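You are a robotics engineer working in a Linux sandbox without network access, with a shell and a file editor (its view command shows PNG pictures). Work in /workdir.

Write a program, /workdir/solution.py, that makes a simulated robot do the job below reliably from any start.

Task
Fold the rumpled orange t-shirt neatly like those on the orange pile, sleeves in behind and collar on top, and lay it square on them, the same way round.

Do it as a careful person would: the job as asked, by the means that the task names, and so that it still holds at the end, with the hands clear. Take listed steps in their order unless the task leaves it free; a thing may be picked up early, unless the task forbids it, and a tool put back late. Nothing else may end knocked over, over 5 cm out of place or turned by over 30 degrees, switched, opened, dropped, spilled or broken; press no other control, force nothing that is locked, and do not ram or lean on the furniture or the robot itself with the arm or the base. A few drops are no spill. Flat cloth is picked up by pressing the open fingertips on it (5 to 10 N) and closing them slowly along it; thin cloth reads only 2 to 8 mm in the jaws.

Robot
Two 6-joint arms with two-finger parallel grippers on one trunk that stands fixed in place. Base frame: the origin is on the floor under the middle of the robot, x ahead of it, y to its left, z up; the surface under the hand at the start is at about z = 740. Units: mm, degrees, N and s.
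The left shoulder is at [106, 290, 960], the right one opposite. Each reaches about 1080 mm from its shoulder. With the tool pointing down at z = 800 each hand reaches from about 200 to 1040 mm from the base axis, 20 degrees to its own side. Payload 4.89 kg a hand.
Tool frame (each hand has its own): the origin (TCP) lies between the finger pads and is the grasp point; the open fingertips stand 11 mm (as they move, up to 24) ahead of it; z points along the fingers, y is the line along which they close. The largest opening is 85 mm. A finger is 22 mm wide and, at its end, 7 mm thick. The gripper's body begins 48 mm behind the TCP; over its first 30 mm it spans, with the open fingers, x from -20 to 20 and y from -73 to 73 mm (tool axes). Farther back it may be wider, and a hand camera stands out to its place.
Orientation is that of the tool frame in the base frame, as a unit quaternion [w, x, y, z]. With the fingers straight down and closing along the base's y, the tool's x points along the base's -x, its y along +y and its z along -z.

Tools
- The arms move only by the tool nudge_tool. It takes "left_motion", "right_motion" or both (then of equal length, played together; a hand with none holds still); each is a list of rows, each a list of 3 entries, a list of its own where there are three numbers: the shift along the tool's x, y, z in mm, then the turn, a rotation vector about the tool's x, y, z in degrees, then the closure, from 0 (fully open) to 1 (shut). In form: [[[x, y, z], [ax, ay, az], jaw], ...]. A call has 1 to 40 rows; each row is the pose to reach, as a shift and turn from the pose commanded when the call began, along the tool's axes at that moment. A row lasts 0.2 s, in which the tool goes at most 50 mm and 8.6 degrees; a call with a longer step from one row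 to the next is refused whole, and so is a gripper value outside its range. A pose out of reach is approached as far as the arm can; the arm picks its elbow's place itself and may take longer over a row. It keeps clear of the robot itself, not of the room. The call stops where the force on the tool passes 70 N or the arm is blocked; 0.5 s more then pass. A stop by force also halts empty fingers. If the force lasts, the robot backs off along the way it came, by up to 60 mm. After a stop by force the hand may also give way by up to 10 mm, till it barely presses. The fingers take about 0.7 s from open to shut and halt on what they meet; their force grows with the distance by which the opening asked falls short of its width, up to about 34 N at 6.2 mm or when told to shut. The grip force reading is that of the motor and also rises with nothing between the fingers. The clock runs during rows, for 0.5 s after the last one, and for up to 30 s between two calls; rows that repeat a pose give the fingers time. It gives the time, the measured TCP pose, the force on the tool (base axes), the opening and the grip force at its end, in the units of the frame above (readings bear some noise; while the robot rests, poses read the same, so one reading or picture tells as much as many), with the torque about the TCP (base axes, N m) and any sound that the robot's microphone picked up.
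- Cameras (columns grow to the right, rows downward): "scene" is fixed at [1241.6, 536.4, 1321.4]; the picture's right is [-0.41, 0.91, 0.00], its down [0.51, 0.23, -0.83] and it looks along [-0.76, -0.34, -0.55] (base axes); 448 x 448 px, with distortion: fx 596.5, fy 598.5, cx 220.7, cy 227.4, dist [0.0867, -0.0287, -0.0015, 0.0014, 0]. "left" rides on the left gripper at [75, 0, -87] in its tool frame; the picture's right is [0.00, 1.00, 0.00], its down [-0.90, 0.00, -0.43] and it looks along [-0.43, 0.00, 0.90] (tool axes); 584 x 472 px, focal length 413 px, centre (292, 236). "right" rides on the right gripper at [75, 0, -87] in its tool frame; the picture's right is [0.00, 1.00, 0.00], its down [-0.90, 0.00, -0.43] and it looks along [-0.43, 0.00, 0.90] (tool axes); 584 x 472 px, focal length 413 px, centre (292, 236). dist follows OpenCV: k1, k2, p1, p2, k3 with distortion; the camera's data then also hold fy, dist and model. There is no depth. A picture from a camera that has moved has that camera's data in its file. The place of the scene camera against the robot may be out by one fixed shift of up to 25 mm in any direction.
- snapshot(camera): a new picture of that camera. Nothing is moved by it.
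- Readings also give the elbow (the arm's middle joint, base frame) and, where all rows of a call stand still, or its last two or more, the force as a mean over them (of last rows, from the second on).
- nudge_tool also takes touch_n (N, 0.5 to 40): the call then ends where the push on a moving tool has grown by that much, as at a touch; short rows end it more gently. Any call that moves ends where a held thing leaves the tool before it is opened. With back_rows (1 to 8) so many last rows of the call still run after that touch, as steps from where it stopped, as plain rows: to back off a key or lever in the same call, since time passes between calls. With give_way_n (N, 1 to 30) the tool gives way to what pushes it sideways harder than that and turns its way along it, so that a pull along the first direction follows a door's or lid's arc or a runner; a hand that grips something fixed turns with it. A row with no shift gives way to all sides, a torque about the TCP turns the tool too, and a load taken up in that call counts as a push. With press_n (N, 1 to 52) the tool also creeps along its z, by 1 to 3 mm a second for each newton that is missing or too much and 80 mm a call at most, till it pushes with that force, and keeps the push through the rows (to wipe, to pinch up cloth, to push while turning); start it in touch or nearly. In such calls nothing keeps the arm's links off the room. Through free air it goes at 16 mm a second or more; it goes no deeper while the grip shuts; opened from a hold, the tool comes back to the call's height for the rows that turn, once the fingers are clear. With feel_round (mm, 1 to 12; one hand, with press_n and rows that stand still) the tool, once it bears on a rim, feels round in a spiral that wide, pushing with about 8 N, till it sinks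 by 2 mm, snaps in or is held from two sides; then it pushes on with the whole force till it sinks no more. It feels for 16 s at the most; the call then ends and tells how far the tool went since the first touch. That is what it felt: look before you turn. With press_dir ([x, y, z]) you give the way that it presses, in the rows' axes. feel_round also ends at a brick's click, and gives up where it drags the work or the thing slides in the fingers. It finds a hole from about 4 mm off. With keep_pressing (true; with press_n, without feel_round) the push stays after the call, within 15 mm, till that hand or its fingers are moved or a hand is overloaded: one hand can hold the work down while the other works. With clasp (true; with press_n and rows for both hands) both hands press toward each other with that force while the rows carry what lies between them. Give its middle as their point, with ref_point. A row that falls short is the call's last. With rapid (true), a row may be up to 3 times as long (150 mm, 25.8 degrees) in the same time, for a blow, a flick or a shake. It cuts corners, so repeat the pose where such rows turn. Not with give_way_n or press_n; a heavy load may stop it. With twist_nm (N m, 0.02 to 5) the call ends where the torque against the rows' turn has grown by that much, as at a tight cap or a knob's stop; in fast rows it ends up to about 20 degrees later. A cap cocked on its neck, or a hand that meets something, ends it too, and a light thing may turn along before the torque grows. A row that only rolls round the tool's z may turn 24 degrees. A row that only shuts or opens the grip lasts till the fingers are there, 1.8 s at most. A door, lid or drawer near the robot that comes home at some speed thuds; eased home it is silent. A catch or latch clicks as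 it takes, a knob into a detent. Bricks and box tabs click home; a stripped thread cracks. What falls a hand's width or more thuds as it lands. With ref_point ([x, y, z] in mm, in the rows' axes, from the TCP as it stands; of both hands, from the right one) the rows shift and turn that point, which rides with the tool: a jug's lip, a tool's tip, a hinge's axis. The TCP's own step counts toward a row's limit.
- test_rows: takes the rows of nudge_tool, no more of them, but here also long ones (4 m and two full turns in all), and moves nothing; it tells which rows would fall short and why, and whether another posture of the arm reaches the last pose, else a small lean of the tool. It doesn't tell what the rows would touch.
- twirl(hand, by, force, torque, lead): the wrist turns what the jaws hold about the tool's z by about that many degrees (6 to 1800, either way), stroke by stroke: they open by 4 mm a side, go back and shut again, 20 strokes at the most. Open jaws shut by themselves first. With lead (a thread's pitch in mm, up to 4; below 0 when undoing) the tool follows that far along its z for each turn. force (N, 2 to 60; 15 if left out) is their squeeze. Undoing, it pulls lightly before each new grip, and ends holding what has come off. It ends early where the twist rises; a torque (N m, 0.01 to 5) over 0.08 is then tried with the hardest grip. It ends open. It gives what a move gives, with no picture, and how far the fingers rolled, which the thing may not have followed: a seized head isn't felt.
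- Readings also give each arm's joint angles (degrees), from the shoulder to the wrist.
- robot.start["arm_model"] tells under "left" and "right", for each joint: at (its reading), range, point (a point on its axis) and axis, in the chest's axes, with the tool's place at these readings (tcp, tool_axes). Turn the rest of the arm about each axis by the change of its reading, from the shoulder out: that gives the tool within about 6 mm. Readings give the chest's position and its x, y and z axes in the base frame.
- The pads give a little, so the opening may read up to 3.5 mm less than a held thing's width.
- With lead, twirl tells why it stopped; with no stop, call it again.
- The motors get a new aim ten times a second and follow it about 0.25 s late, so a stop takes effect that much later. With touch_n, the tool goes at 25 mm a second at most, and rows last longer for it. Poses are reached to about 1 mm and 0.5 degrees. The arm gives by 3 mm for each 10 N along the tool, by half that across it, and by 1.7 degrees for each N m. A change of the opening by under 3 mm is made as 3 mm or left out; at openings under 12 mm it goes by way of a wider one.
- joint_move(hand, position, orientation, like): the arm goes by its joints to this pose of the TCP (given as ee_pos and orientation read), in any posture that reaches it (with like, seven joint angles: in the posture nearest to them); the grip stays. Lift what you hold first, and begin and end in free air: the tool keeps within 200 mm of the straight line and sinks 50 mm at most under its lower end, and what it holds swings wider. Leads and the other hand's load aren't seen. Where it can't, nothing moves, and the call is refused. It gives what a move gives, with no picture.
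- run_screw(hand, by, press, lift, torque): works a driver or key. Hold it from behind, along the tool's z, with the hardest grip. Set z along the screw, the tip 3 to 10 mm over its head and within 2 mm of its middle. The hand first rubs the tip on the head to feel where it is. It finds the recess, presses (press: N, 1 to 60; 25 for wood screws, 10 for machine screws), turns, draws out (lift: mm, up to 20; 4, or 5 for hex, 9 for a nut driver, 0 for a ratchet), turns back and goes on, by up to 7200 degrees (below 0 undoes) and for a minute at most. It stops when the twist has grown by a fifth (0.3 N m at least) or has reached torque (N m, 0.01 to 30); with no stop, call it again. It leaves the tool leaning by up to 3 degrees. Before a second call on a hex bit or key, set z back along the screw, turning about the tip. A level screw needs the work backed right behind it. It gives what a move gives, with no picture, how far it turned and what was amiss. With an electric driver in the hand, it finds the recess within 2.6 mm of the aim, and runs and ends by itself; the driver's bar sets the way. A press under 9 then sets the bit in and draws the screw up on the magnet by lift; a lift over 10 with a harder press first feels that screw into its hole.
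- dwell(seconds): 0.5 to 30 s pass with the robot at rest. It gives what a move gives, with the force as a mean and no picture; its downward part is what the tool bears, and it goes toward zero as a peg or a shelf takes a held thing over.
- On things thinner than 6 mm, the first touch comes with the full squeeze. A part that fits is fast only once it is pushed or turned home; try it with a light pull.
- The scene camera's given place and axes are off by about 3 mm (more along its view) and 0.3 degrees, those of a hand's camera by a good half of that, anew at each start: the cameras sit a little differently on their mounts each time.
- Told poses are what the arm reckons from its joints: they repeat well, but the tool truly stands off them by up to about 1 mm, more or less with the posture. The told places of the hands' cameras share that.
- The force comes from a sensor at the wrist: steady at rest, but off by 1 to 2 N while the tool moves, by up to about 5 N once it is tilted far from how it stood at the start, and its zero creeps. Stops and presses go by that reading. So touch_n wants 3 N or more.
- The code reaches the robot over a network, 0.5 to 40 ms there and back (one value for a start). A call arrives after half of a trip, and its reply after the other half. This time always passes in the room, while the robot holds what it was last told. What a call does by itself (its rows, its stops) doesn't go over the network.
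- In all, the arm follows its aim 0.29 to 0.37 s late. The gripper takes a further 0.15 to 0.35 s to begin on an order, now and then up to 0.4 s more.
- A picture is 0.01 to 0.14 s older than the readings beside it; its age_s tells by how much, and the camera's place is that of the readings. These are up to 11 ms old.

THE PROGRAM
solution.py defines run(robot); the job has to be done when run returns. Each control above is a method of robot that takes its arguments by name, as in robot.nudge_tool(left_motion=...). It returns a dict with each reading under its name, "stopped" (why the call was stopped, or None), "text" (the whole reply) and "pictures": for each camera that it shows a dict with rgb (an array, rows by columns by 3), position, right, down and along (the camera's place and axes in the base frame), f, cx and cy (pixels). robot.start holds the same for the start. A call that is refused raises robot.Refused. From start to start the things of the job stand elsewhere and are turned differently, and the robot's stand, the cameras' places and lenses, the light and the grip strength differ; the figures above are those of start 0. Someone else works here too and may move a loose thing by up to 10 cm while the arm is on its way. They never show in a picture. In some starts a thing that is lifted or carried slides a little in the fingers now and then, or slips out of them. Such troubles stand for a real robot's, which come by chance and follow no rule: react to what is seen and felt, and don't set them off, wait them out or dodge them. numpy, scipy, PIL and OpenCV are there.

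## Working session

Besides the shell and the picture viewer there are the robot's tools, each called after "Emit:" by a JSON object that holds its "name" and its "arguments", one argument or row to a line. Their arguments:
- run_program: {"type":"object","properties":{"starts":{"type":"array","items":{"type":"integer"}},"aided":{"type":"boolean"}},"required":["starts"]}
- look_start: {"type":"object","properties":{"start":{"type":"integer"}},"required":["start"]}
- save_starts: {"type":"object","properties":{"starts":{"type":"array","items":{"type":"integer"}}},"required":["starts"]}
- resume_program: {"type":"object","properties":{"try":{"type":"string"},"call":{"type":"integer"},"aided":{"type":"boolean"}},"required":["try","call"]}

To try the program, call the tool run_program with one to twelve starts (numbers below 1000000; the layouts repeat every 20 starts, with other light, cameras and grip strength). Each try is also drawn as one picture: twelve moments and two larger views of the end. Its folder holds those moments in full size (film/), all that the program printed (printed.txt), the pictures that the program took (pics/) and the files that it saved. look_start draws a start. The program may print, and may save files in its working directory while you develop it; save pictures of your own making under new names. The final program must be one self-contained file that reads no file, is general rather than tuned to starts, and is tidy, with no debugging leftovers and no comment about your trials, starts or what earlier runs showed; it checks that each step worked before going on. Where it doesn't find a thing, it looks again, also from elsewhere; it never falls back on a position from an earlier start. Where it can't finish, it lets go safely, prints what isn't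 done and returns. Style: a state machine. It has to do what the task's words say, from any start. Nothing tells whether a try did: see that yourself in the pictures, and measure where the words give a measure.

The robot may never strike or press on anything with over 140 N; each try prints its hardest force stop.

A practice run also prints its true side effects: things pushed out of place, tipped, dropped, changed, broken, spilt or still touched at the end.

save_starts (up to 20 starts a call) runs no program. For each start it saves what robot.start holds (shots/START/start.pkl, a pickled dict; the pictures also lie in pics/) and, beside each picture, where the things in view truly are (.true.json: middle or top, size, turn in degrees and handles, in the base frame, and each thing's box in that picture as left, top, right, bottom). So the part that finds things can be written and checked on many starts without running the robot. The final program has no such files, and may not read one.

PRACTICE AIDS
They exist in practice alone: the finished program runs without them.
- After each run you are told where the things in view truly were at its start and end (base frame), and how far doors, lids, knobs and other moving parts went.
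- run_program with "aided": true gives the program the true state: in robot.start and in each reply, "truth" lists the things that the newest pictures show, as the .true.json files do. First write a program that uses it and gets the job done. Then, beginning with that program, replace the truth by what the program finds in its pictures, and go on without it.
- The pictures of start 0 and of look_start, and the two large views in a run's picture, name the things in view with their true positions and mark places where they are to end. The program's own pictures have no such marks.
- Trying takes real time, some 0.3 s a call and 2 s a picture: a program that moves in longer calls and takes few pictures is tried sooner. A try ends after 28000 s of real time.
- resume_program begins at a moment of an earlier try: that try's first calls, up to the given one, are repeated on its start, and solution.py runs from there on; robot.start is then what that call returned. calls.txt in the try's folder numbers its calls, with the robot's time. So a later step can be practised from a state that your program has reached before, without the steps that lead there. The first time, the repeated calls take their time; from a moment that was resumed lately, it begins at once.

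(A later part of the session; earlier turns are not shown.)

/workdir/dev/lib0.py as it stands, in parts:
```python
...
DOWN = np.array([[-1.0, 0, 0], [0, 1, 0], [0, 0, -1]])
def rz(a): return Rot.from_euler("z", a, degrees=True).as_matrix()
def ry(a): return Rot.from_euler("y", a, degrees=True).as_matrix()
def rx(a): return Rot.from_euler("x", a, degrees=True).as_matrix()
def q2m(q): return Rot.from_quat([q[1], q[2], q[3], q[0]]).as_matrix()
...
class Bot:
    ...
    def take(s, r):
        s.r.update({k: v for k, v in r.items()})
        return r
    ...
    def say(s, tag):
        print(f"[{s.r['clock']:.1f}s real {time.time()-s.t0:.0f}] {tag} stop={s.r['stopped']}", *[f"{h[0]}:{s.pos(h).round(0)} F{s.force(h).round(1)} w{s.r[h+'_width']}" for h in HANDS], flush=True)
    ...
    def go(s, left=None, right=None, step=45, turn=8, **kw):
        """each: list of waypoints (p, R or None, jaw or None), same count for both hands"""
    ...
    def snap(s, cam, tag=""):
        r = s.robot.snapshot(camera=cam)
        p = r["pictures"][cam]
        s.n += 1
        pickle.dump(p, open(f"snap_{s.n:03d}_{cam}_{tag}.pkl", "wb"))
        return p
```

Emit:
{"name": "run_program", "arguments": {
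  "starts": [0],
  "aided": true
}}

```text
start 0: the program ran to its end; ended at 5 s after 10 calls; force stops 0; side effects: none; picture: runs/003_start0/film.png
truly, at the start (base frame, mm): orange t-shirt middle [831.0, 311.0, 781.0], its own corners (two of the hem, then the upper outer ends) [[725.0, 407.0, 742.0], [839.0, 327.0, 741.0], [721.0, 276.0, 743.0], [800.0, 411.0, 741.0]], the middle of its top edge [955.0, 245.0, 749.0], 13% lying open; folded orange t-shirt middle [722.0, -2.0, 769.0], turned -98.0 degrees; folded orange t-shirt middle [737.0, -14.0, 749.0], turned -101.0 degrees
truly, at the end (base frame, mm): orange t-shirt middle [831.0, 311.0, 781.0], its own corners (two of the hem, then the upper outer ends) [[725.0, 407.0, 742.0], [839.0, 327.0, 741.0], [721.0, 276.0, 743.0], [800.0, 411.0, 741.0]], the middle of its top edge [955.0, 245.0, 749.0], 13% lying open
4.7, -10.9], 'left_elbow': [294.0, 462.0, 1311.8], 'left hand out of reach, approached as far as the arm can': 'row 9 (row 9: joint 3 at its end (1 is at the shoulder); short by 3.0 mm and 0.0 degrees)', 'right_ee_pos': [550.7, -269.3, 1349.8], 'right_orientation': [-0.19, 0.002, 0.982, 0.0], 'right_ft_force': [-0.7, 1.1, -0.4], 'right_moment': [-0.17, -0.06, 0.06], 'right_width': 85.3, 'right_grip_force': 0.0, 'right_joint angles': [1.6, 35.6, 0.0, 3.0, 16.7, 89.3, 1.7], 'right_elbow': [307.0, -406.0, 1305.0], 'right hand out of reach, approached as far as the arm can': 'row 9 (row 9: joint 3 at its end (1 is at the shoulder); short by 15.0 mm and 1.0 degrees)', "left joints allow a turn about the tool's z of": [160.0, -180.0], "right joints allow a turn about the tool's z of": [170.0, -170.0], 'chest position': [-0.1, 0.2, 959.9], 'chest axes': [[1.0, -0.0001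, 0.0001], [0.0001, 1.0, -0.0001], [-0.0001, 0.0001, 1.0]], 'truth': [{'name': 'orange t-shirt', 'centre': [831.0, 311.0, 781.0], 'corners': [[897.0, 411.0, 751.0], [721.0, 407.0, 752.0], [772.0, 213.0, 769.0], [959.0, 251.0, 742.0]], 'top_z': 881.0, 'own_corners': [[725.0, 407.0, 742.0], [839.0, 327.0, 741.0], [721.0, 276.0, 743.0], [800.0, 411.0, 741.0]], 'lies_open': 0.13, 'neck': [955.0, 245.0, 749.0]}], 'pictures': []}
[2.7s real 2] up stop=None l:[ 556.  408. 1359.] F[ 2.2  2.2 -0.4] w85.3 r:[ 551. -269. 1350.] F[-0.7  1.1 -0.4] w85.3
[2.7s real 3] snap stop=None l:[ 556.  408. 1359.] F[ 2.2  2.2 -0.4] w85.3 r:[ 551. -269. 1350.] F[-0.7  1.1 -0.4] w85.3
[2.7s real 4] snap stop=None l:[ 556.  408. 1359.] F[ 2.2  2.2 -0.4] w85.3 r:[ 551. -269. 1350.] F[-0.7  1.1 -0.4] w85.3
[2.7s real 5] snap stop=None l:[ 556.  408. 1359.] F[ 2.2  2.2 -0.4] w85.3 r:[ 551. -269. 1350.] F[-0.7  1.1 -0.4] w85.3
[4.0s real 6] fw stop=None l:[ 568.  406. 1368.] F[1.4 1.6 0.1] w85.3 r:[ 556. -271. 1355.] F[-1.1  0.9 -0.7] w85.3
[4.0s real 7] snap stop=None l:[ 568.  406. 1368.] F[1.4 1.6 0.1] w85.3 r:[ 556. -271. 1355.] F[-1.1  0.9 -0.7] w85.3
[4.0s real 8] snap stop=None l:[ 568.  406. 1368.] F[1.4 1.6 0.1] w85.3 r:[ 556. -271. 1355.] F[-1.1  0.9 -0.7] w85.3
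[5.0s real 9] side stop=None l:[ 568.  411. 1368.] F[ 1.5  1.4 -0.4] w85.3 r:[ 557. -276. 1355.] F[-0.4  1.2 -0.8] w85.3
[5.0s real 10] snap stop=None l:[ 568.  411. 1368.] F[ 1.5  1.4 -0.4] w85.3 r:[ 557. -276. 1355.] F[-0.4  1.2 -0.8] w85.3
[5.0s real 10] snap stop=None l:[ 568.  411. 1368.] F[ 1.5  1.4 -0.4] w85.3 r:[ 557. -276. 1355.] F[-0.4  1.2 -0.8] w85.3
```

```bash
cd /workdir; ls -R runs/003_start0; cat runs/003_start0/calls.txt; head -c 2500 runs/003_start0/printed.txt
```

```text
runs/003_start0:
calls.txt
film
film.png
pics
printed.txt
snap_001_left_.pkl
snap_002_right_.pkl
snap_003_scene_.pkl
snap_004_left_.pkl
snap_005_right_.pkl
snap_006_left_.pkl
snap_007_right_.pkl
solution.py

runs/003_start0/film:
00_0s.png
01_0s.png
02_0s.png
03_3s.png
04_3s.png
05_3s.png
06_3s.png
07_3s.png
08_3s.png
09_5s.png
10_5s.png
11_5s.png

runs/003_start0/pics:
000_left.json
000_left.png
000_right.json
000_right.png
000_scene.json
000_scene.png
002_left.json
002_left.png
003_right.json
003_right.png
004_scene.json
004_scene.png
006_left.json
006_left.png
007_right.json
007_right.png
009_left.json
009_left.png
010_right.json
010_right.png
1 2.7 s nudge_tool
2 2.8 s snapshot
3 2.8 s snapshot
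4 2.8 s snapshot
5 4.0 s nudge_tool
6 4.0 s snapshot
7 4.1 s snapshot
8 5.0 s nudge_tool
9 5.0 s snapshot
10 5.0 s snapshot
/workdir/runs/003_start0 ['.link', 'solution.py', 'printed.txt', 'pics'] ['Refused', 'start']
[0.0s real 0] start stop=None l:[ 613.  474. 1017.] F[0. 0. 0.] w85.3 r:[ 557.  -64. 1023.] F[0. 0. 0.] w85.3
{'stopped': None, 'text': "clock: 2.7\nleft_ee_pos: [555.7, 407.9, 1359.2]\nleft_orientation: [-0.194, 0.0, 0.981, 0.001]\nleft_ft_force: [2.2, 2.2, -0.4]\nleft_moment: [-0.27, 0.36, 0.14]\nleft_width: 85.3\nleft_grip_force: 0.0\nleft_joint angles: [-11.9, 34.0, 0.0, 4.3, 16.3, 94.7, -10.9]\nleft_elbow: [294.0, 462.0, 1311.8]\nleft hand out of reach, approached as far as the arm can: row 9 (row 9: joint 3 at its end (1 is at the shoulder); short by 3.0 mm and 0.0 degrees)\nright_ee_pos: [550.7, -269.3, 1349.8]\nright_orientation: [-0.19, 0.002, 0.982, 0.0]\nright_ft_force: [-0.7, 1.1, -0.4]\nright_moment: [-0.17, -0.06, 0.06]\nright_width: 85.3\nright_grip_force: 0.0\nright_joint angles: [1.6, 35.6, 0.0, 3.0, 16.7, 89.3, 1.7]\nright_elbow: [307.0, -406.0, 1305.0]\nright hand out of reach, approached as far as the arm can: row 9 (row 9: joint 3 at its end (1 is at the shoulder); short by 15.0 mm and 1.0 degrees)\nleft joints allow a turn about the tool's z of: [160.0, -180.0]\nright joints allow a turn about the tool's z of: [170.0, -170.0]\nchest position: [-0.1, 0.2, 959.9]\nchest axes: [[1.0, -0.0001, 0.0001], [0.0001, 1.0, -0.0001], [-0.0001, 0.0001, 1.0]]", 'clock': 2.7, 'left_ee_pos': [555.7, 407.9, 1359.2], 'left_orientation': [-0.194, 0.0, 0.981, 0.001], 'left_ft_force': [2.2, 2.2, -0.4], 'left_moment': [-0.27, 0.36, 0.14], 'left_width': 85.3, 'left_grip_force': 0.0, 'left_joint angles': [-11.9, 34.0, 0.0, 4.3, 16.3, 94.7, -10.9], 'left_elbow':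 [294.0, 462.0, 1311.8], 'left hand out of reach, approached as far as the arm can': 'row 9 (row 9: joint 3 at its end (1 is at the shoulder); short by 3.0 mm and 0.0 degrees)', 'right_ee_pos': [550.7, -269.3, 1349.8], 'right_orientation': [-0.19, 0.002, 0.982, 0.0], 'right_ft_force': [-0.7, 1.1, -0.4], 'right_moment': [-0.17, -0.06, 0.06], 'right_width': 85.3, 'right_grip_force': 0.0, 'right_joint angles': [1.6, 35.6, 0.0, 3.0, 16.7, 89.3, 1.7], 'right_elbow': [307.0, -406.0, 1305.0], 'right hand out of reach, approached as far as the arm can': 'row 9 (row 9: joint 3 at its end (1 is at the shoulder); short by 15.0 mm and 1.0 degrees)', "left joints allow a turn about the tool's z of": [160.0, -180.0], "right joints allow a turn about the tool's z of": [170.0, -170.0], 'chest position': [-0.1, 0.2, 959.9], 'c
```

View /workdir/runs/003_start0/film.png

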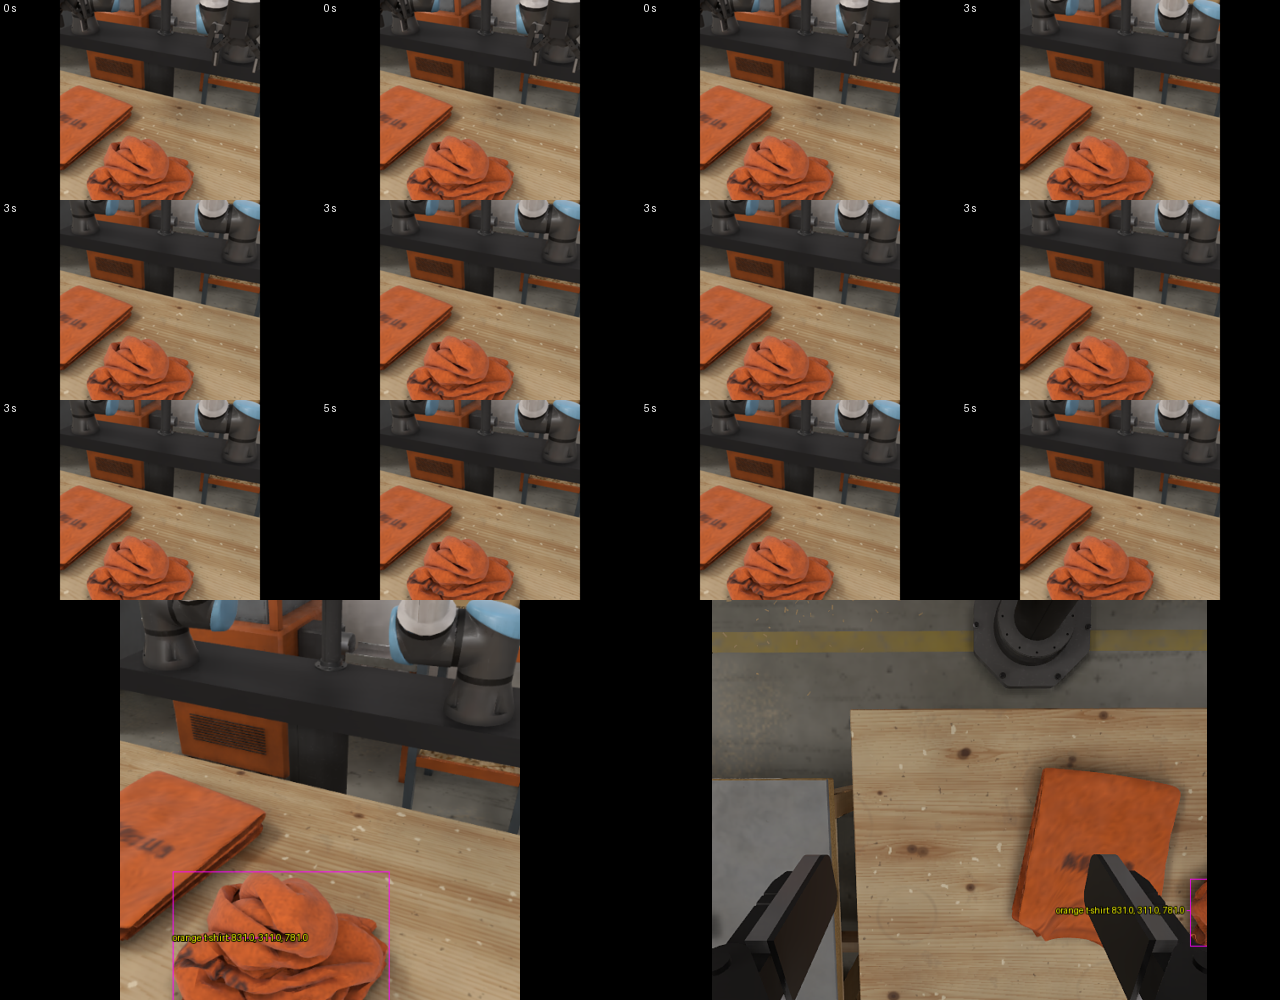

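```bash
cd /workdir; cat > dev/tools.py <<'EOF'
import numpy as np, cv2, pickle, glob, json, os
def load(png):
    p=json.load(open(png[:-4]+'.json'))
    p={k:(np.array(v) if isinstance(v,list) else v) for k,v in p.items()}
    p['rgb']=cv2.imread(png)[:,:,::-1].copy()
    return p
def project(p,X):
    d=np.asarray(X,float)-p['position']
    z=d@p['along']; x=d@p['right']/z; y=d@p['down']/z
    if 'dist' in p:
        k1,k2,p1,p2,k3=p['dist']; r2=x*x+y*y; g=1+k1*r2+k2*r2*r2+k3*r2**3
        x,y=x*g+2*p1*x*y+p2*(r2+2*x*x), y*g+p1*(r2+2*y*y)+2*p2*x*y
        z=np.where(r2>1.0,-1,z)
    u=p['cx']+p['f']*x; v=p['cy']+p.get('fy',p['f'])*y
    return np.where(z>0,u,-1e4),np.where(z>0,v,-1e4)
def ortho(p,z=740,x0=100,x1=1300,y0=-900,y1=1300,res=2.0):
    xs=np.arange(x0,x1,res); ys=np.arange(y0,y1,res)
    X,Y=np.meshgrid(xs,ys,indexing='ij')
    u,v=project(p,np.stack([X,Y,np.full_like(X,z)],-1))
    im=cv2.remap(p['rgb'],u.astype('f4'),v.astype('f4'),cv2.INTER_LINEAR)
    return im
def grid(im,x0=100,y0=-900,res=2.0,step=100):
    im=im.copy()
    for x in range(int(np.ceil(x0/step)*step),int(x0+im.shape[0]*res),step):
        r=int((x-x0)/res); im[r,::4]=(0,255,255); cv2.putText(im,str(x),(0,r),0,0.35,(0,255,0))
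    for y in range(int(np.ceil(y0/step)*step),int(y0+im.shape[1]*res),step):
        c=int((y-y0)/res); im[::4,c]=(0,255,255); cv2.putText(im,str(y),(c,10),0,0.35,(0,255,0))
    return im
def save(name,im): cv2.imwrite('/workdir/pics/'+name+'.png',np.ascontiguousarray(im[:,:,::-1]))
def sheet(name,files,cols=4,h=380):
    ims=[]
    for f in files:
        im=cv2.imread(f); w=int(h*584/472)
        im=cv2.resize(im,(int(im.shape[1]*h/im.shape[0]),h),interpolation=cv2.INTER_AREA)
        c=np.zeros((h,max(w,im.shape[1]),3),'u1'); c[:,:im.shape[1]]=im; c=c[:,:w].copy()
        cv2.putText(c,os.path.basename(f)[:-4],(3,14),0,0.5,(0,255,0),1); ims.append(c)
    while len(ims)%cols: ims.append(np.zeros_like(ims[0]))
    cv2.imwrite('/workdir/pics/'+name+'.png',np.vstack([np.hstack(ims[i:i+cols]) for i in range(0,len(ims),cols)]))
EOF
cd dev; python3 -c "
from tools import *
a=[load('/workdir/runs/003_start0/pics/'+n+'.png') for n in ['002_left','003_right','004_scene']]
o=[ortho(p) for p in a]
im=o[2]
for k in (0,1):
    m=o[k].sum(2)>100
    im[m]=o[k][m]
save('o',grid(im))
"
```

```text
(no output)
```

View /workdir/pics/o.png

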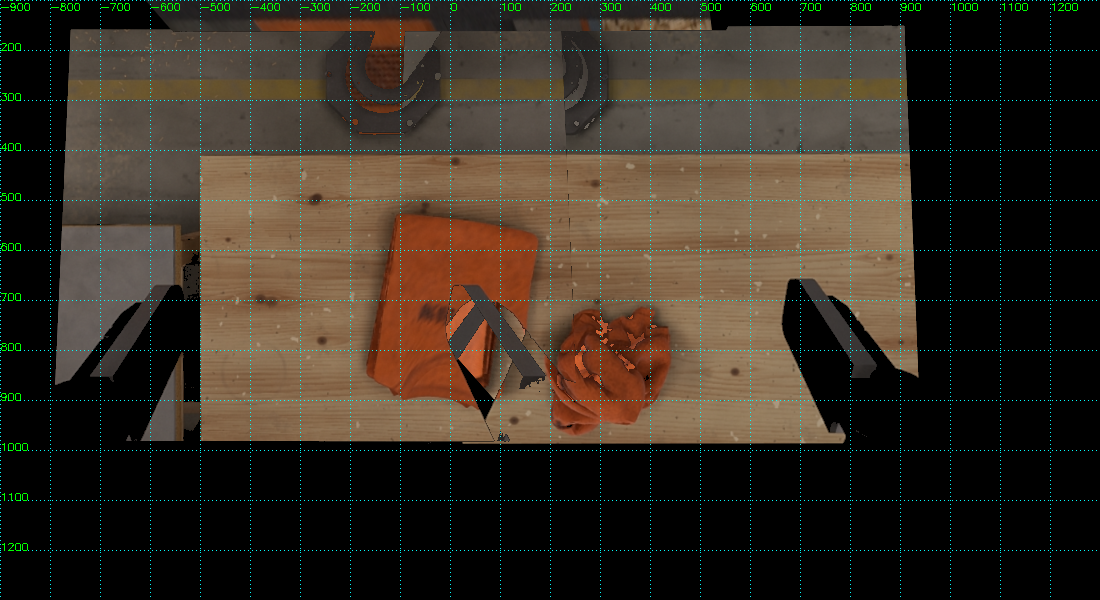

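```bash
cd /workdir; cat > dev/kin.py <<'EOF'
import numpy as np
def ik(hand,p,R):
    """joint angles (deg) in the usual posture, and the stretch of the arm (max 817)"""
    sg=1 if hand=='left' else -1
    M=np.diag([1,sg,1.0]); p=M@np.asarray(p,float); R=M@R@M
    z=R[:,2]; W=p-242*z-np.array([60,420,960.])
    rho=np.hypot(W[0],W[1])
    if rho<140: return None,9999
    psi=np.arctan2(W[1],W[0])+np.arcsin(134/rho)
    l=np.array([-np.sin(psi),np.cos(psi),0]); r=np.array([np.cos(psi),np.sin(psi),0])
    a=np.cross(z,l); s5=np.linalg.norm(a); a/=s5
    P=W-100*a; u,v=P@r,P[2]; d=np.hypot(u,v)
    if d>816.9: return None,d
    q3=np.arccos((d*d-425**2-392**2)/(2*425*392))
    q2=np.arctan2(u,v)-np.arctan2(392*np.sin(q3),425+392*np.cos(q3))
    q4=q2+q3+np.arctan2(a[2],a@r)
    q5=np.arccos(-z@l)
    e=-R[:,0]
    q6=np.arctan2(np.cross(a,e)@(-z),a@e)
    return np.degrees([-psi,q2,q3,q4,q5,q6]),d
EOF
cd dev; python3 -c "
from kin import *
from lib0 import *
print(ik('left',[555.7, 407.9, 1359.2],q2m([-0.194, 0.0, 0.981, 0.001])),[-11.9, 34.0, 0.0, 4.3, 16.3, 94.7, -10.9])
print(ik('left',[613.3, 474.3, 1017.3],DOWN))
print(ik('right',[557.1, -63.9, 1022.7],DOWN))
for x in (400,500,600,700,800):
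  for t in (0,30,60,90,120):
    R=ry(-t)@DOWN
    print(x,t,[max([z for z in range(700,2100,10) if ik('left',[x,y,z],R)[1]<810],default=0) for y in (400,200,0,-200)])
"
cd ..; cat > dev/e1.py <<'EOF'
def run(robot):
    b = Bot(robot)
    b.go(left=([450, 300, 1400], DOWN,1), right=([450, -300, 1400], DOWN,1))
    for c in ("left", "right"):
        b.snap(c)
    b.go(left=([450, 450, 1400], rx(25)@DOWN), right=([450, -450, 1400], rx(-25)@DOWN))
    for c in ("left", "right"):
        b.snap(c)
    b.go(left=([420, 300, 1350], ry(20)@DOWN), right=([420, -300, 1350], ry(20)@DOWN))
    for c in ("left", "right"):
        b.snap(c)
    print([(t['name'],t['centre'],t.get('yaw')) for t in robot.start.get('truth',[])])
EOF
cat dev/lib0.py dev/e1.py > solution.py
```

```text
(array([-11.94864761,  33.4956566 ,   5.21485304,  16.7978011 ,
        94.63012162, -11.05183312]), np.float64(816.1555255628216)) [-11.9, 34.0, 0.0, 4.3, 16.3, 94.7, -10.9]
(array([-19.55203678,   9.00686517,  98.88941495, 107.89628012,
        90.        , -19.55203678]), np.float64(531.78972884749))
(array([ 22.95768489,  16.19247223,  89.10785443, 105.30032666,
        90.        ,  22.95768489]), np.float64(582.6465539020091))
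400 0 [1490, 1470, 1400, 1260]
400 30 [1590, 1580, 1510, 1370]
400 60 [0, 1710, 1640, 1500]
400 90 [0, 1840, 1750, 1580]
400 120 [0, 1920, 1790, 1540]
500 0 [1460, 1430, 1360, 1200]
500 30 [1580, 1560, 1480, 1330]
500 60 [1720, 1690, 1620, 1470]
500 90 [1850, 1820, 1730, 1560]
500 120 [1930, 1900, 1770, 1510]
600 0 [1400, 1370, 1290, 1100]
600 30 [1540, 1520, 1440, 1270]
600 60 [1690, 1660, 1580, 1430]
600 90 [1820, 1790, 1690, 1500]
600 120 [1890, 1850, 1730, 1440]
700 0 [1330, 1300, 1190, 930]
700 30 [1490, 1460, 1370, 1180]
700 60 [1650, 1620, 1530, 1350]
700 90 [1770, 1740, 1640, 1420]
700 120 [1830, 1790, 1650, 1230]
800 0 [1220, 1180, 1040, 0]
800 30 [1420, 1380, 1280, 1020]
800 60 [1580, 1550, 1450, 1230]
800 90 [1710, 1670, 1550, 1260]
800 120 [1740, 1700, 1540, 0]
```

Emit:
{"name": "run_program", "arguments": {
  "starts": [0,1,2,4,6,9,11,14,15,16,18,19],
  "aided": true
}}

```text
start 0: the program ran to its end; ended at 6 s after 9 calls; force stops 0; side effects: none; picture: runs/004_start0/film.png
truly, at the start (base frame, mm): orange t-shirt middle [831.0, 311.0, 781.0], its own corners (two of the hem, then the upper outer ends) [[725.0, 407.0, 742.0], [839.0, 327.0, 741.0], [721.0, 276.0, 743.0], [800.0, 411.0, 741.0]], the middle of its top edge [955.0, 245.0, 749.0], 13% lying open; folded orange t-shirt middle [722.0, -2.0, 769.0], turned -98.0 degrees; folded orange t-shirt middle [737.0, -14.0, 749.0], turned -101.0 degrees
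truly, at the end (base frame, mm): orange t-shirt middle [831.0, 311.0, 781.0], its own corners (two of the hem, then the upper outer ends) [[725.0, 407.0, 742.0], [839.0, 327.0, 741.0], [721.0, 276.0, 743.0], [800.0, 411.0, 741.0]], the middle of its top edge [955.0, 245.0, 749.0], 13% lying open
[('orange t-shirt', [831.0, 311.0, 781.0], None), ('folded orange t-shirt', [722.0, -2.0, 769.0], -98.0), ('folded orange t-shirt', [737.0, -14.0, 749.0], -101.0)]

start 1: the program ran to its end; ended at 5 s after 9 calls; force stops 0; side effects: none; picture: runs/004_start1/film.png
truly, at the start (base frame, mm): orange t-shirt middle [665.0, 48.0, 781.0], its own corners (two of the hem, then the upper outer ends) [[544.0, 124.0, 742.0], [669.0, 66.0, 741.0], [562.0, -5.0, 743.0], [617.0, 142.0, 741.0]], the middle of its top edge [798.0, 5.0, 749.0], 13% lying open
truly, at the end (base frame, mm): orange t-shirt middle [665.0, 48.0, 781.0], its own corners (two of the hem, then the upper outer ends) [[544.0, 124.0, 742.0], [669.0, 66.0, 741.0], [562.0, -5.0, 743.0], [617.0, 142.0, 741.0]], the middle of its top edge [798.0, 5.0, 749.0], 13% lying open
[('orange t-shirt', [665.0, 48.0, 781.0], None)]

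start 2: the program ran to its end; ended at 6 s after 9 calls; force stops 0; side effects: none; picture: runs/004_start2/film.png
truly, at the start (base frame, mm): orange t-shirt middle [692.0, -400.0, 781.0], its own corners (two of the hem, then the upper outer ends) [[550.0, -415.0, 742.0], [685.0, -383.0, 741.0], [645.0, -505.0, 743.0], [597.0, -355.0, 741.0]], the middle of its top edge [824.0, -351.0, 749.0], 13% lying open
truly, at the end (base frame, mm): orange t-shirt middle [692.0, -400.0, 781.0], its own corners (two of the hem, then the upper outer ends) [[550.0, -415.0, 742.0], [685.0, -383.0, 741.0], [645.0, -505.0, 743.0], [597.0, -355.0, 741.0]], the middle of its top edge [824.0, -351.0, 749.0], 13% lying open
[('orange t-shirt', [692.0, -400.0, 781.0], None)]

start 4: the program ran to its end; ended at 6 s after 9 calls; force stops 0; side effects: none; picture: runs/004_start4/film.png
truly, at the start (base frame, mm): orange t-shirt middle [605.0, 131.0, 781.0], its own corners (two of the hem, then the upper outer ends) [[476.0, 193.0, 742.0], [608.0, 149.0, 741.0], [509.0, 67.0, 743.0], [547.0, 219.0, 741.0]], the middle of its top edge [743.0, 103.0, 749.0], 13% lying open
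truly, at the end (base frame, mm): orange t-shirt middle [605.0, 131.0, 781.0], its own corners (two of the hem, then the upper outer ends) [[476.0, 193.0, 742.0], [608.0, 149.0, 741.0], [509.0, 67.0, 743.0], [547.0, 219.0, 741.0]], the middle of its top edge [743.0, 103.0, 749.0], 13% lying open
[('orange t-shirt', [605.0, 131.0, 781.0], None)]

start 6: the program ran to its end; ended at 6 s after 9 calls; force stops 0; side effects: none; picture: runs/004_start6/film.png
truly, at the start (base frame, mm): orange t-shirt middle [548.0, 1.0, 781.0], its own corners (two of the hem, then the upper outer ends) [[429.0, 81.0, 742.0], [553.0, 19.0, 741.0], [443.0, -49.0, 743.0], [503.0, 97.0, 741.0]], the middle of its top edge [680.0, -46.0, 749.0], 13% lying open; folded orange t-shirt middle [755.0, -335.0, 769.0], turned -103.0 degrees; folded orange t-shirt middle [768.0, -342.0, 749.0], turned -106.0 degrees
truly, at the end (base frame, mm): orange t-shirt middle [548.0, 1.0, 781.0], its own corners (two of the hem, then the upper outer ends) [[429.0, 81.0, 742.0], [553.0, 19.0, 741.0], [443.0, -49.0, 743.0], [503.0, 97.0, 741.0]], the middle of its top edge [680.0, -46.0, 749.0], 13% lying open
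[('orange t-shirt', [548.0, 1.0, 781.0], None), ('folded orange t-shirt', [755.0, -335.0, 769.0], -103.0), ('folded orange t-shirt', [768.0, -342.0, 749.0], -106.0)]

start 9: the program ran to its end; ended at 6 s after 9 calls; force stops 0; side effects: none; picture: runs/004_start9/film.png
truly, at the start (base frame, mm): orange t-shirt middle [760.0, -54.0, 781.0], its own corners (two of the hem, then the upper outer ends) [[648.0, 34.0, 742.0], [767.0, -37.0, 741.0], [653.0, -96.0, 743.0], [723.0, 44.0, 741.0]], the middle of its top edge [888.0, -112.0, 749.0], 13% lying open; folded orange t-shirt middle [730.0, -335.0, 769.0], turned -70.0 degrees; folded orange t-shirt middle [745.0, -340.0, 749.0], turned -72.0 degrees
truly, at the end (base frame, mm): orange t-shirt middle [760.0, -54.0, 781.0], its own corners (two of the hem, then the upper outer ends) [[648.0, 34.0, 742.0], [767.0, -37.0, 741.0], [653.0, -96.0, 743.0], [723.0, 44.0, 741.0]], the middle of its top edge [888.0, -112.0, 749.0], 13% lying open
[('orange t-shirt', [760.0, -54.0, 781.0], None), ('folded orange t-shirt', [730.0, -335.0, 769.0], -70.0), ('folded orange t-shirt', [745.0, -340.0, 749.0], -72.0)]

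start 11: the program ran to its end; ended at 6 s after 9 calls; force stops 0; side effects: none; picture: runs/004_start11/film.png
truly, at the start (base frame, mm): orange t-shirt middle [736.0, 112.0, 781.0], its own corners (two of the hem, then the upper outer ends) [[593.0, 108.0, 742.0], [730.0, 130.0, 741.0], [681.0, 11.0, 743.0], [644.0, 163.0, 741.0]], the middle of its top edge [871.0, 151.0, 749.0], 13% lying open
truly, at the end (base frame, mm): orange t-shirt middle [736.0, 112.0, 781.0], its own corners (two of the hem, then the upper outer ends) [[593.0, 108.0, 742.0], [730.0, 130.0, 741.0], [681.0, 11.0, 743.0], [644.0, 163.0, 741.0]], the middle of its top edge [871.0, 151.0, 749.0], 13% lying open
[('orange t-shirt', [736.0, 112.0, 781.0], None)]

start 14: the program ran to its end; ended at 6 s after 9 calls; force stops 0; side effects: none; picture: runs/004_start14/film.png
truly, at the start (base frame, mm): orange t-shirt middle [669.0, -439.0, 781.0], its own corners (two of the hem, then the upper outer ends) [[543.0, -371.0, 742.0], [672.0, -421.0, 741.0], [570.0, -498.0, 743.0], [615.0, -348.0, 741.0]], the middle of its top edge [805.0, -473.0, 749.0], 13% lying open
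truly, at the end (base frame, mm): orange t-shirt middle [669.0, -439.0, 781.0], its own corners (two of the hem, then the upper outer ends) [[543.0, -371.0, 742.0], [672.0, -421.0, 741.0], [570.0, -498.0, 743.0], [615.0, -348.0, 741.0]], the middle of its top edge [805.0, -473.0, 749.0], 13% lying open
[('orange t-shirt', [669.0, -439.0, 781.0], None)]

start 15: the program ran to its end; ended at 6 s after 9 calls; force stops 0; side effects: none; picture: runs/004_start15/film.png
truly, at the start (base frame, mm): orange t-shirt middle [824.0, -233.0, 781.0], its own corners (two of the hem, then the upper outer ends) [[681.0, -227.0, 742.0], [819.0, -215.0, 741.0], [761.0, -329.0, 743.0], [736.0, -175.0, 741.0]], the middle of its top edge [961.0, -204.0, 749.0], 13% lying open
truly, at the end (base frame, mm): orange t-shirt middle [824.0, -233.0, 781.0], its own corners (two of the hem, then the upper outer ends) [[681.0, -227.0, 742.0], [819.0, -215.0, 741.0], [761.0, -329.0, 743.0], [736.0, -175.0, 741.0]], the middle of its top edge [961.0, -204.0, 749.0], 13% lying open
[('orange t-shirt', [824.0, -233.0, 781.0], None)]

start 16: the program ran to its end; ended at 6 s after 9 calls; force stops 0; side effects: none; picture: runs/004_start16/film.png
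truly, at the start (base frame, mm): orange t-shirt middle [751.0, 0.0, 781.0], its own corners (two of the hem, then the upper outer ends) [[610.0, 17.0, 742.0], [748.0, 18.0, 741.0], [682.0, -92.0, 743.0], [668.0, 64.0, 741.0]], the middle of its top edge [891.0, 18.0, 749.0], 13% lying open
truly, at the end (base frame, mm): orange t-shirt middle [751.0, 0.0, 781.0], its own corners (two of the hem, then the upper outer ends) [[610.0, 17.0, 742.0], [748.0, 18.0, 741.0], [682.0, -92.0, 743.0], [668.0, 64.0, 741.0]], the middle of its top edge [891.0, 18.0, 749.0], 13% lying open
[('orange t-shirt', [751.0, 0.0, 781.0], None)]

start 18: the program ran to its end; ended at 6 s after 9 calls; force stops 0; side effects: none; picture: runs/004_start18/film.png
truly, at the start (base frame, mm): orange t-shirt middle [737.0, -140.0, 781.0], its own corners (two of the hem, then the upper outer ends) [[627.0, -50.0, 742.0], [744.0, -123.0, 741.0], [629.0, -180.0, 743.0], [702.0, -42.0, 741.0]], the middle of its top edge [864.0, -200.0, 749.0], 13% lying open; folded orange t-shirt middle [642.0, -439.0, 769.0], turned -105.0 degrees; folded orange t-shirt middle [654.0, -444.0, 749.0], turned -108.0 degrees
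truly, at the end (base frame, mm): orange t-shirt middle [737.0, -140.0, 781.0], its own corners (two of the hem, then the upper outer ends) [[627.0, -50.0, 742.0], [744.0, -123.0, 741.0], [629.0, -180.0, 743.0], [702.0, -42.0, 741.0]], the middle of its top edge [864.0, -200.0, 749.0], 13% lying open
[('orange t-shirt', [737.0, -140.0, 781.0], None), ('folded orange t-shirt', [642.0, -439.0, 769.0], -105.0), ('folded orange t-shirt', [654.0, -444.0, 749.0], -108.0)]

start 19: the program ran to its end; ended at 6 s after 9 calls; force stops 0; side effects: none; picture: runs/004_start19/film.png
truly, at the start (base frame, mm): orange t-shirt middle [719.0, -8.0, 781.0], its own corners (two of the hem, then the upper outer ends) [[600.0, 72.0, 742.0], [724.0, 10.0, 741.0], [615.0, -58.0, 743.0], [674.0, 87.0, 741.0]], the middle of its top edge [851.0, -55.0, 749.0], 13% lying open; folded orange t-shirt middle [711.0, -283.0, 769.0], turned -72.0 degrees; folded orange t-shirt middle [726.0, -286.0, 749.0], turned -75.0 degrees
truly, at the end (base frame, mm): orange t-shirt middle [719.0, -8.0, 781.0], its own corners (two of the hem, then the upper outer ends) [[600.0, 72.0, 742.0], [724.0, 10.0, 741.0], [615.0, -58.0, 743.0], [674.0, 87.0, 741.0]], the middle of its top edge [851.0, -55.0, 749.0], 13% lying open
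[('orange t-shirt', [719.0, -8.0, 781.0], None), ('folded orange t-shirt', [711.0, -283.0, 769.0], -72.0), ('folded orange t-shirt', [726.0, -286.0, 749.0], -75.0)]
```

```bash
cd /workdir/dev; python3 -c "
from tools import *
T=[]
for s in [0, 1, 2, 4, 6, 9, 11, 14, 15, 16, 18, 19]:
    fs=sorted(glob.glob(f'/workdir/runs/004_start{s}/pics/*.png'))
    fs=[f for f in fs if '000_' not in f]
    fs=fs[2:4]+fs[4:]+fs[:2]
    kw=dict(x0=100,x1=1400,y0=-1400,y1=1400,res=4.0)
    im=None
    for f in fs:
        o=ortho(load(f),**kw)
        m=cv2.erode((o.max(2)>70).astype('u1'),np.ones((5,5)))>0
        if im is None: im=o
        else: im[m]=o[m]
    im=grid(im,100,-1400,4.0,200); cv2.putText(im,str(s),(30,40),0,1,(255,255,0),2)
    T.append(im)
save('o',np.vstack([np.hstack(T[i:i+3]) for i in range(0,12,3)]))
"
```

```text
(no output)
```

View /workdir/pics/o.png

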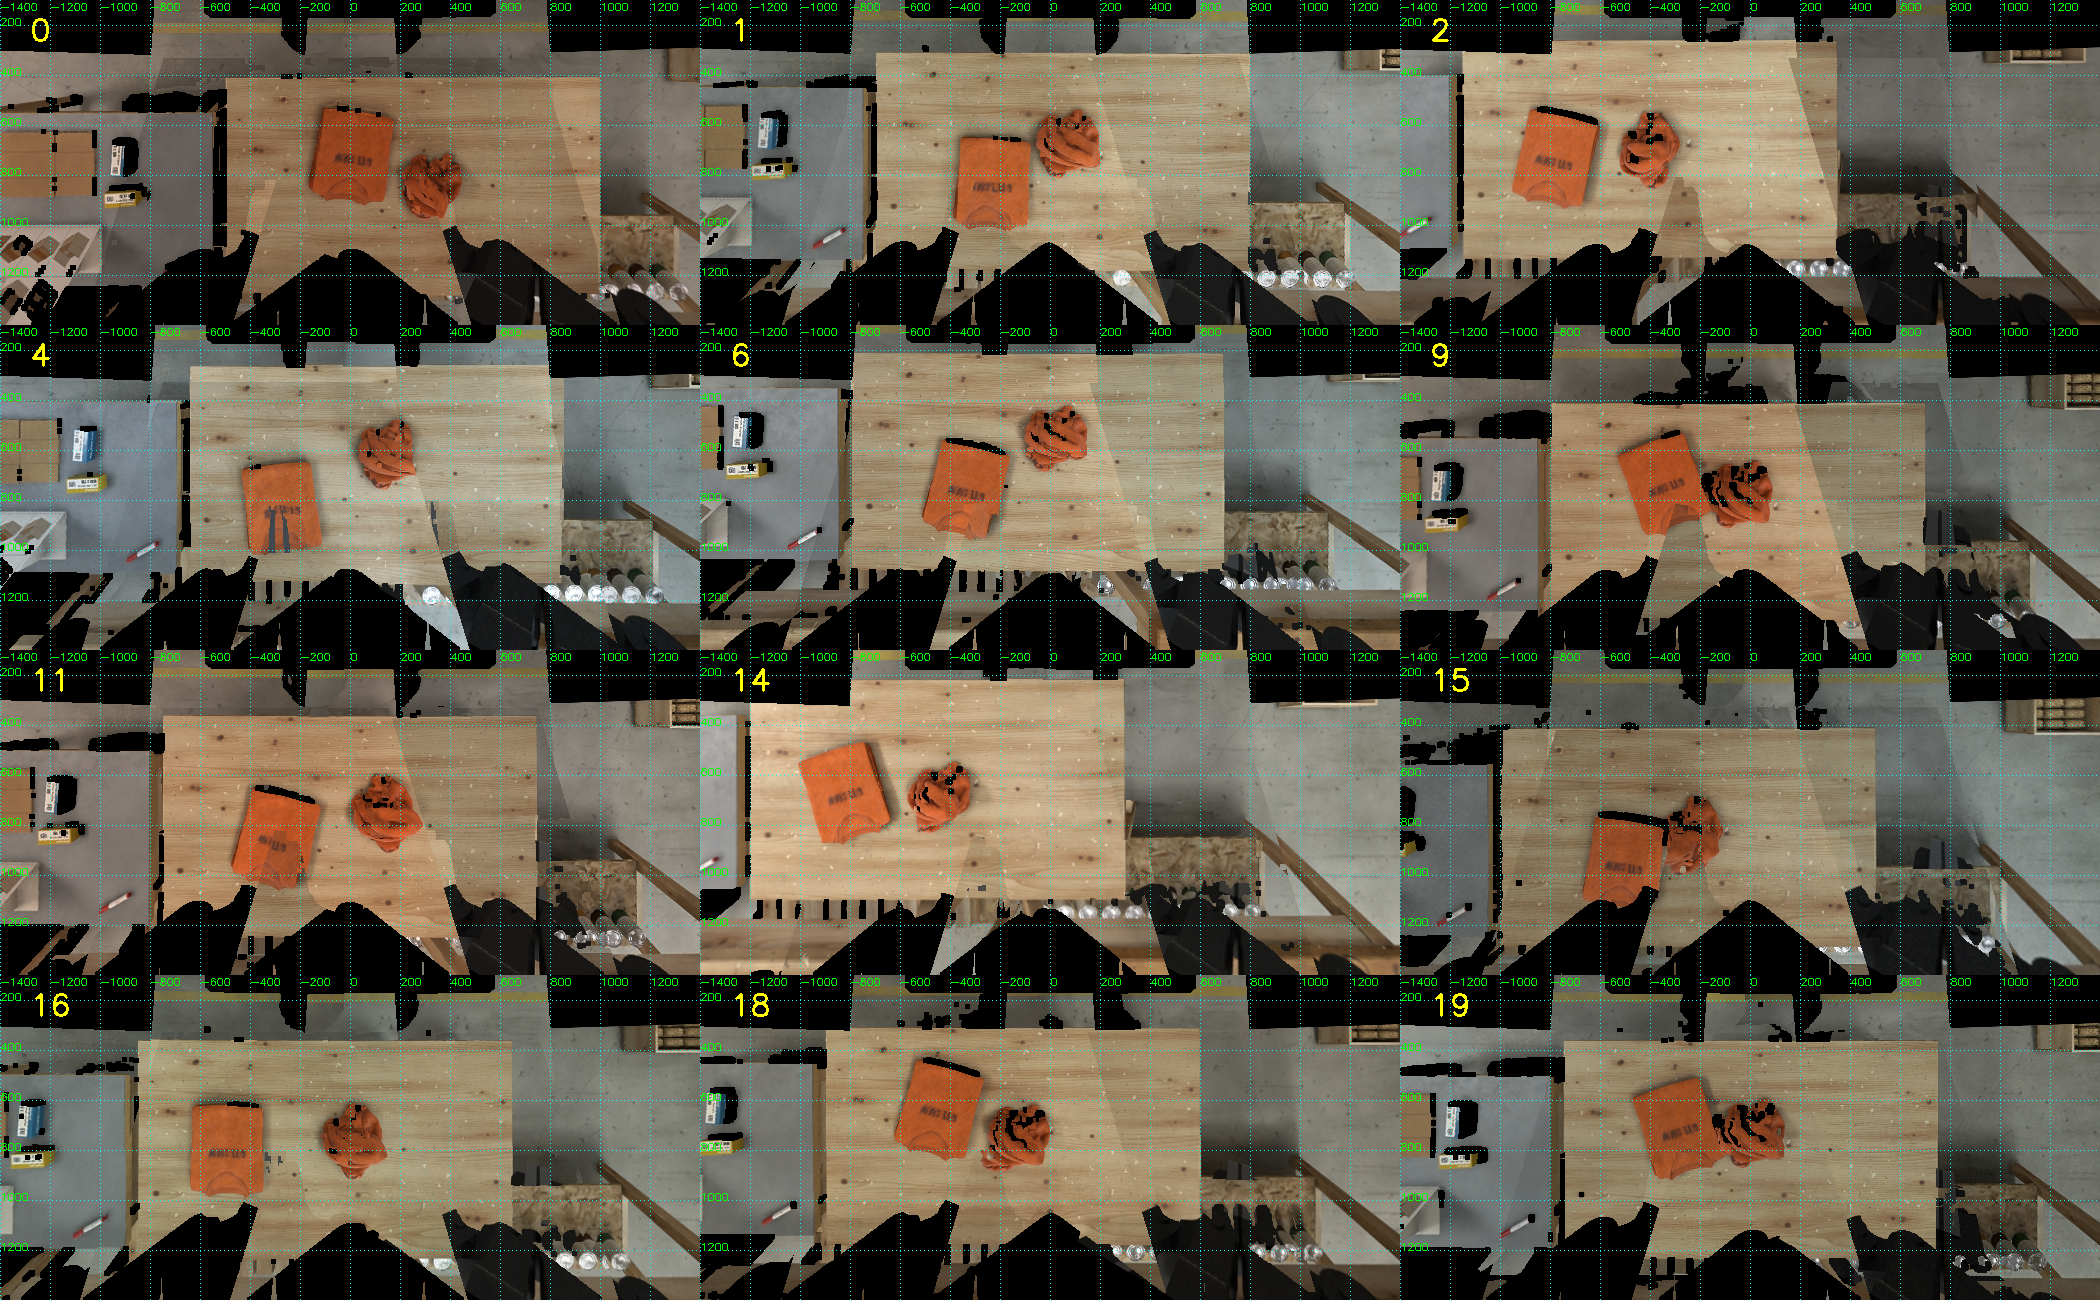

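```bash
cd /workdir; cat >> dev/lib0.py <<'EOF'

CAM_P = np.array([75.0, 0, -87]); CAM_A = np.array([-0.43, 0, 0.903]); CAM_A /= np.linalg.norm(CAM_A)
def unit(v):
    v = np.asarray(v, float); return v / np.linalg.norm(v)
def frame(z, x):
    z = unit(z); x = np.asarray(x, float); x = unit(x - (x @ z) * z)
    return np.column_stack([x, np.cross(z, x), z])
def cam_pose(eye, target, up=(0, 0, 1)):
    Rc = frame(np.asarray(target, float) - eye, up)
    R = Rc @ frame(CAM_A, [1, 0, 0]).T
    return np.asarray(eye, float) - R @ CAM_P, R
def truth(b):
    for t in b.r.get("truth", []):
        if "neck" in t: print("   truth", t["centre"], t["own_corners"], t["neck"], t["lies_open"], t["top_z"])
EOF
cat > dev/e1.py <<'EOF'
def run(robot):
    b = Bot(robot)
    b.go(left=([665, 48, 950], DOWN, 0), right=([500,-400,1100],DOWN,0)); b.say("over")
    b.snap("left")
    b.go(left=([665, 48, 830], DOWN, 0), step=20); b.say("down")
    b.snap("left")
    b.go(left=[([665, 48, 830], DOWN, j) for j in (.3,.6,1,1)]); b.say("shut")
    b.snap("left")
    b.go(left=([620, 100, 1200], DOWN)); b.say("lift")
    p, R = cam_pose([350,-600,1250],[620,100,1100])
    b.go(right=(p,R)); b.say("look")
    b.snap("right"); b.snap("scene")
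    b.go(left=([600, 150, 1750], rz(-30)@ry(-90)@DOWN)); b.say("lift")
    truth(b)
    b.snap("right"); b.snap("scene")
    b.take(robot.dwell(seconds=2)); b.say("dwell")
    b.snap("right"); b.snap("left")
    truth(b)
EOF
cat dev/lib0.py dev/e1.py > solution.py
```

```text
(no output)
```

Emit:
{"name": "run_program", "arguments": {
  "starts": [1],
  "aided": true
}}

```text
start 1: the program ran to its end; ended at 22 s after 16 calls; force stops 0; side effects: crew tee is still touched; picture: runs/005_start1/film.png
truly, at the start (base frame, mm): orange t-shirt middle [665.0, 48.0, 781.0], its own corners (two of the hem, then the upper outer ends) [[544.0, 124.0, 742.0], [669.0, 66.0, 741.0], [562.0, -5.0, 743.0], [617.0, 142.0, 741.0]], the middle of its top edge [798.0, 5.0, 749.0], 13% lying open
truly, at the end (base frame, mm): orange t-shirt middle [646.0, 126.0, 1577.0], its own corners (two of the hem, then the upper outer ends) [[642.0, 78.0, 1477.0], [675.0, 111.0, 1625.0], [653.0, 97.0, 1456.0], [617.0, 95.0, 1346.0]], the middle of its top edge [726.0, 163.0, 1363.0], 8% lying open
[3.1s real 4] over stop=None l:[665.  50. 950.] F[ 0.2 -0.3  0. ] w85.3 r:[ 500. -399. 1100.] F[0.  0.2 0. ] w85.3
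[6.0s real 35] down stop=None l:[665.  46. 830.] F[0.1 0.  0.8] w85.3 r:[ 500. -399. 1100.] F[0.  0.4 0.3] w85.3
[9.6s real 93] shut stop=None l:[665.  48. 830.] F[ 0.4 -0.4  1.3] w7.6 r:[ 500. -399. 1100.] F[0.1 0.  0.3] w85.3
[12.0s real 133] lift stop=None l:[ 619.   99. 1199.] F[-0.2 -0.3 -1.3] w7.6 r:[ 500. -399. 1100.] F[ 0.2 -0.1  0.1] w85.3
[16.4s real 182] look stop=None l:[ 619.   99. 1199.] F[ 0.  0. -1.] w7.6 r:[ 387. -504. 1199.] F[-5.8 -1.  -2.8] w85.3
[19.6s real 226] lift stop=None l:[ 600.  148. 1750.] F[-1.7  0.1 -1.7] w7.1 r:[ 387. -504. 1199.] F[-5.8 -1.1 -2.7] w85.3
   truth [647.0, 127.0, 1577.0] [[642.0, 79.0, 1477.0], [675.0, 111.0, 1625.0], [656.0, 98.0, 1456.0], [619.0, 96.0, 1345.0]] [734.0, 165.0, 1365.0] 0.08 1790.0
[22.2s real 253] dwell stop=None l:[ 600.  148. 1750.] F[-2.  -0.2 -1.6] w7.1 r:[ 387. -504. 1199.] F[-5.7 -1.1 -2.6] w85.3
   truth [646.0, 126.0, 1577.0] [[642.0, 78.0, 1477.0], [675.0, 111.0, 1625.0], [653.0, 97.0, 1456.0], [617.0, 95.0, 1346.0]] [726.0, 162.0, 1363.0] 0.08 1790.0
```

```bash
cd /workdir/dev; python3 -c "
from tools import *
sheet('s',[f for f in sorted(glob.glob('/workdir/runs/005_start1/pics/*.png')) if '000_' not in f],cols=3,h=472)"
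```

```text
(no output)
```

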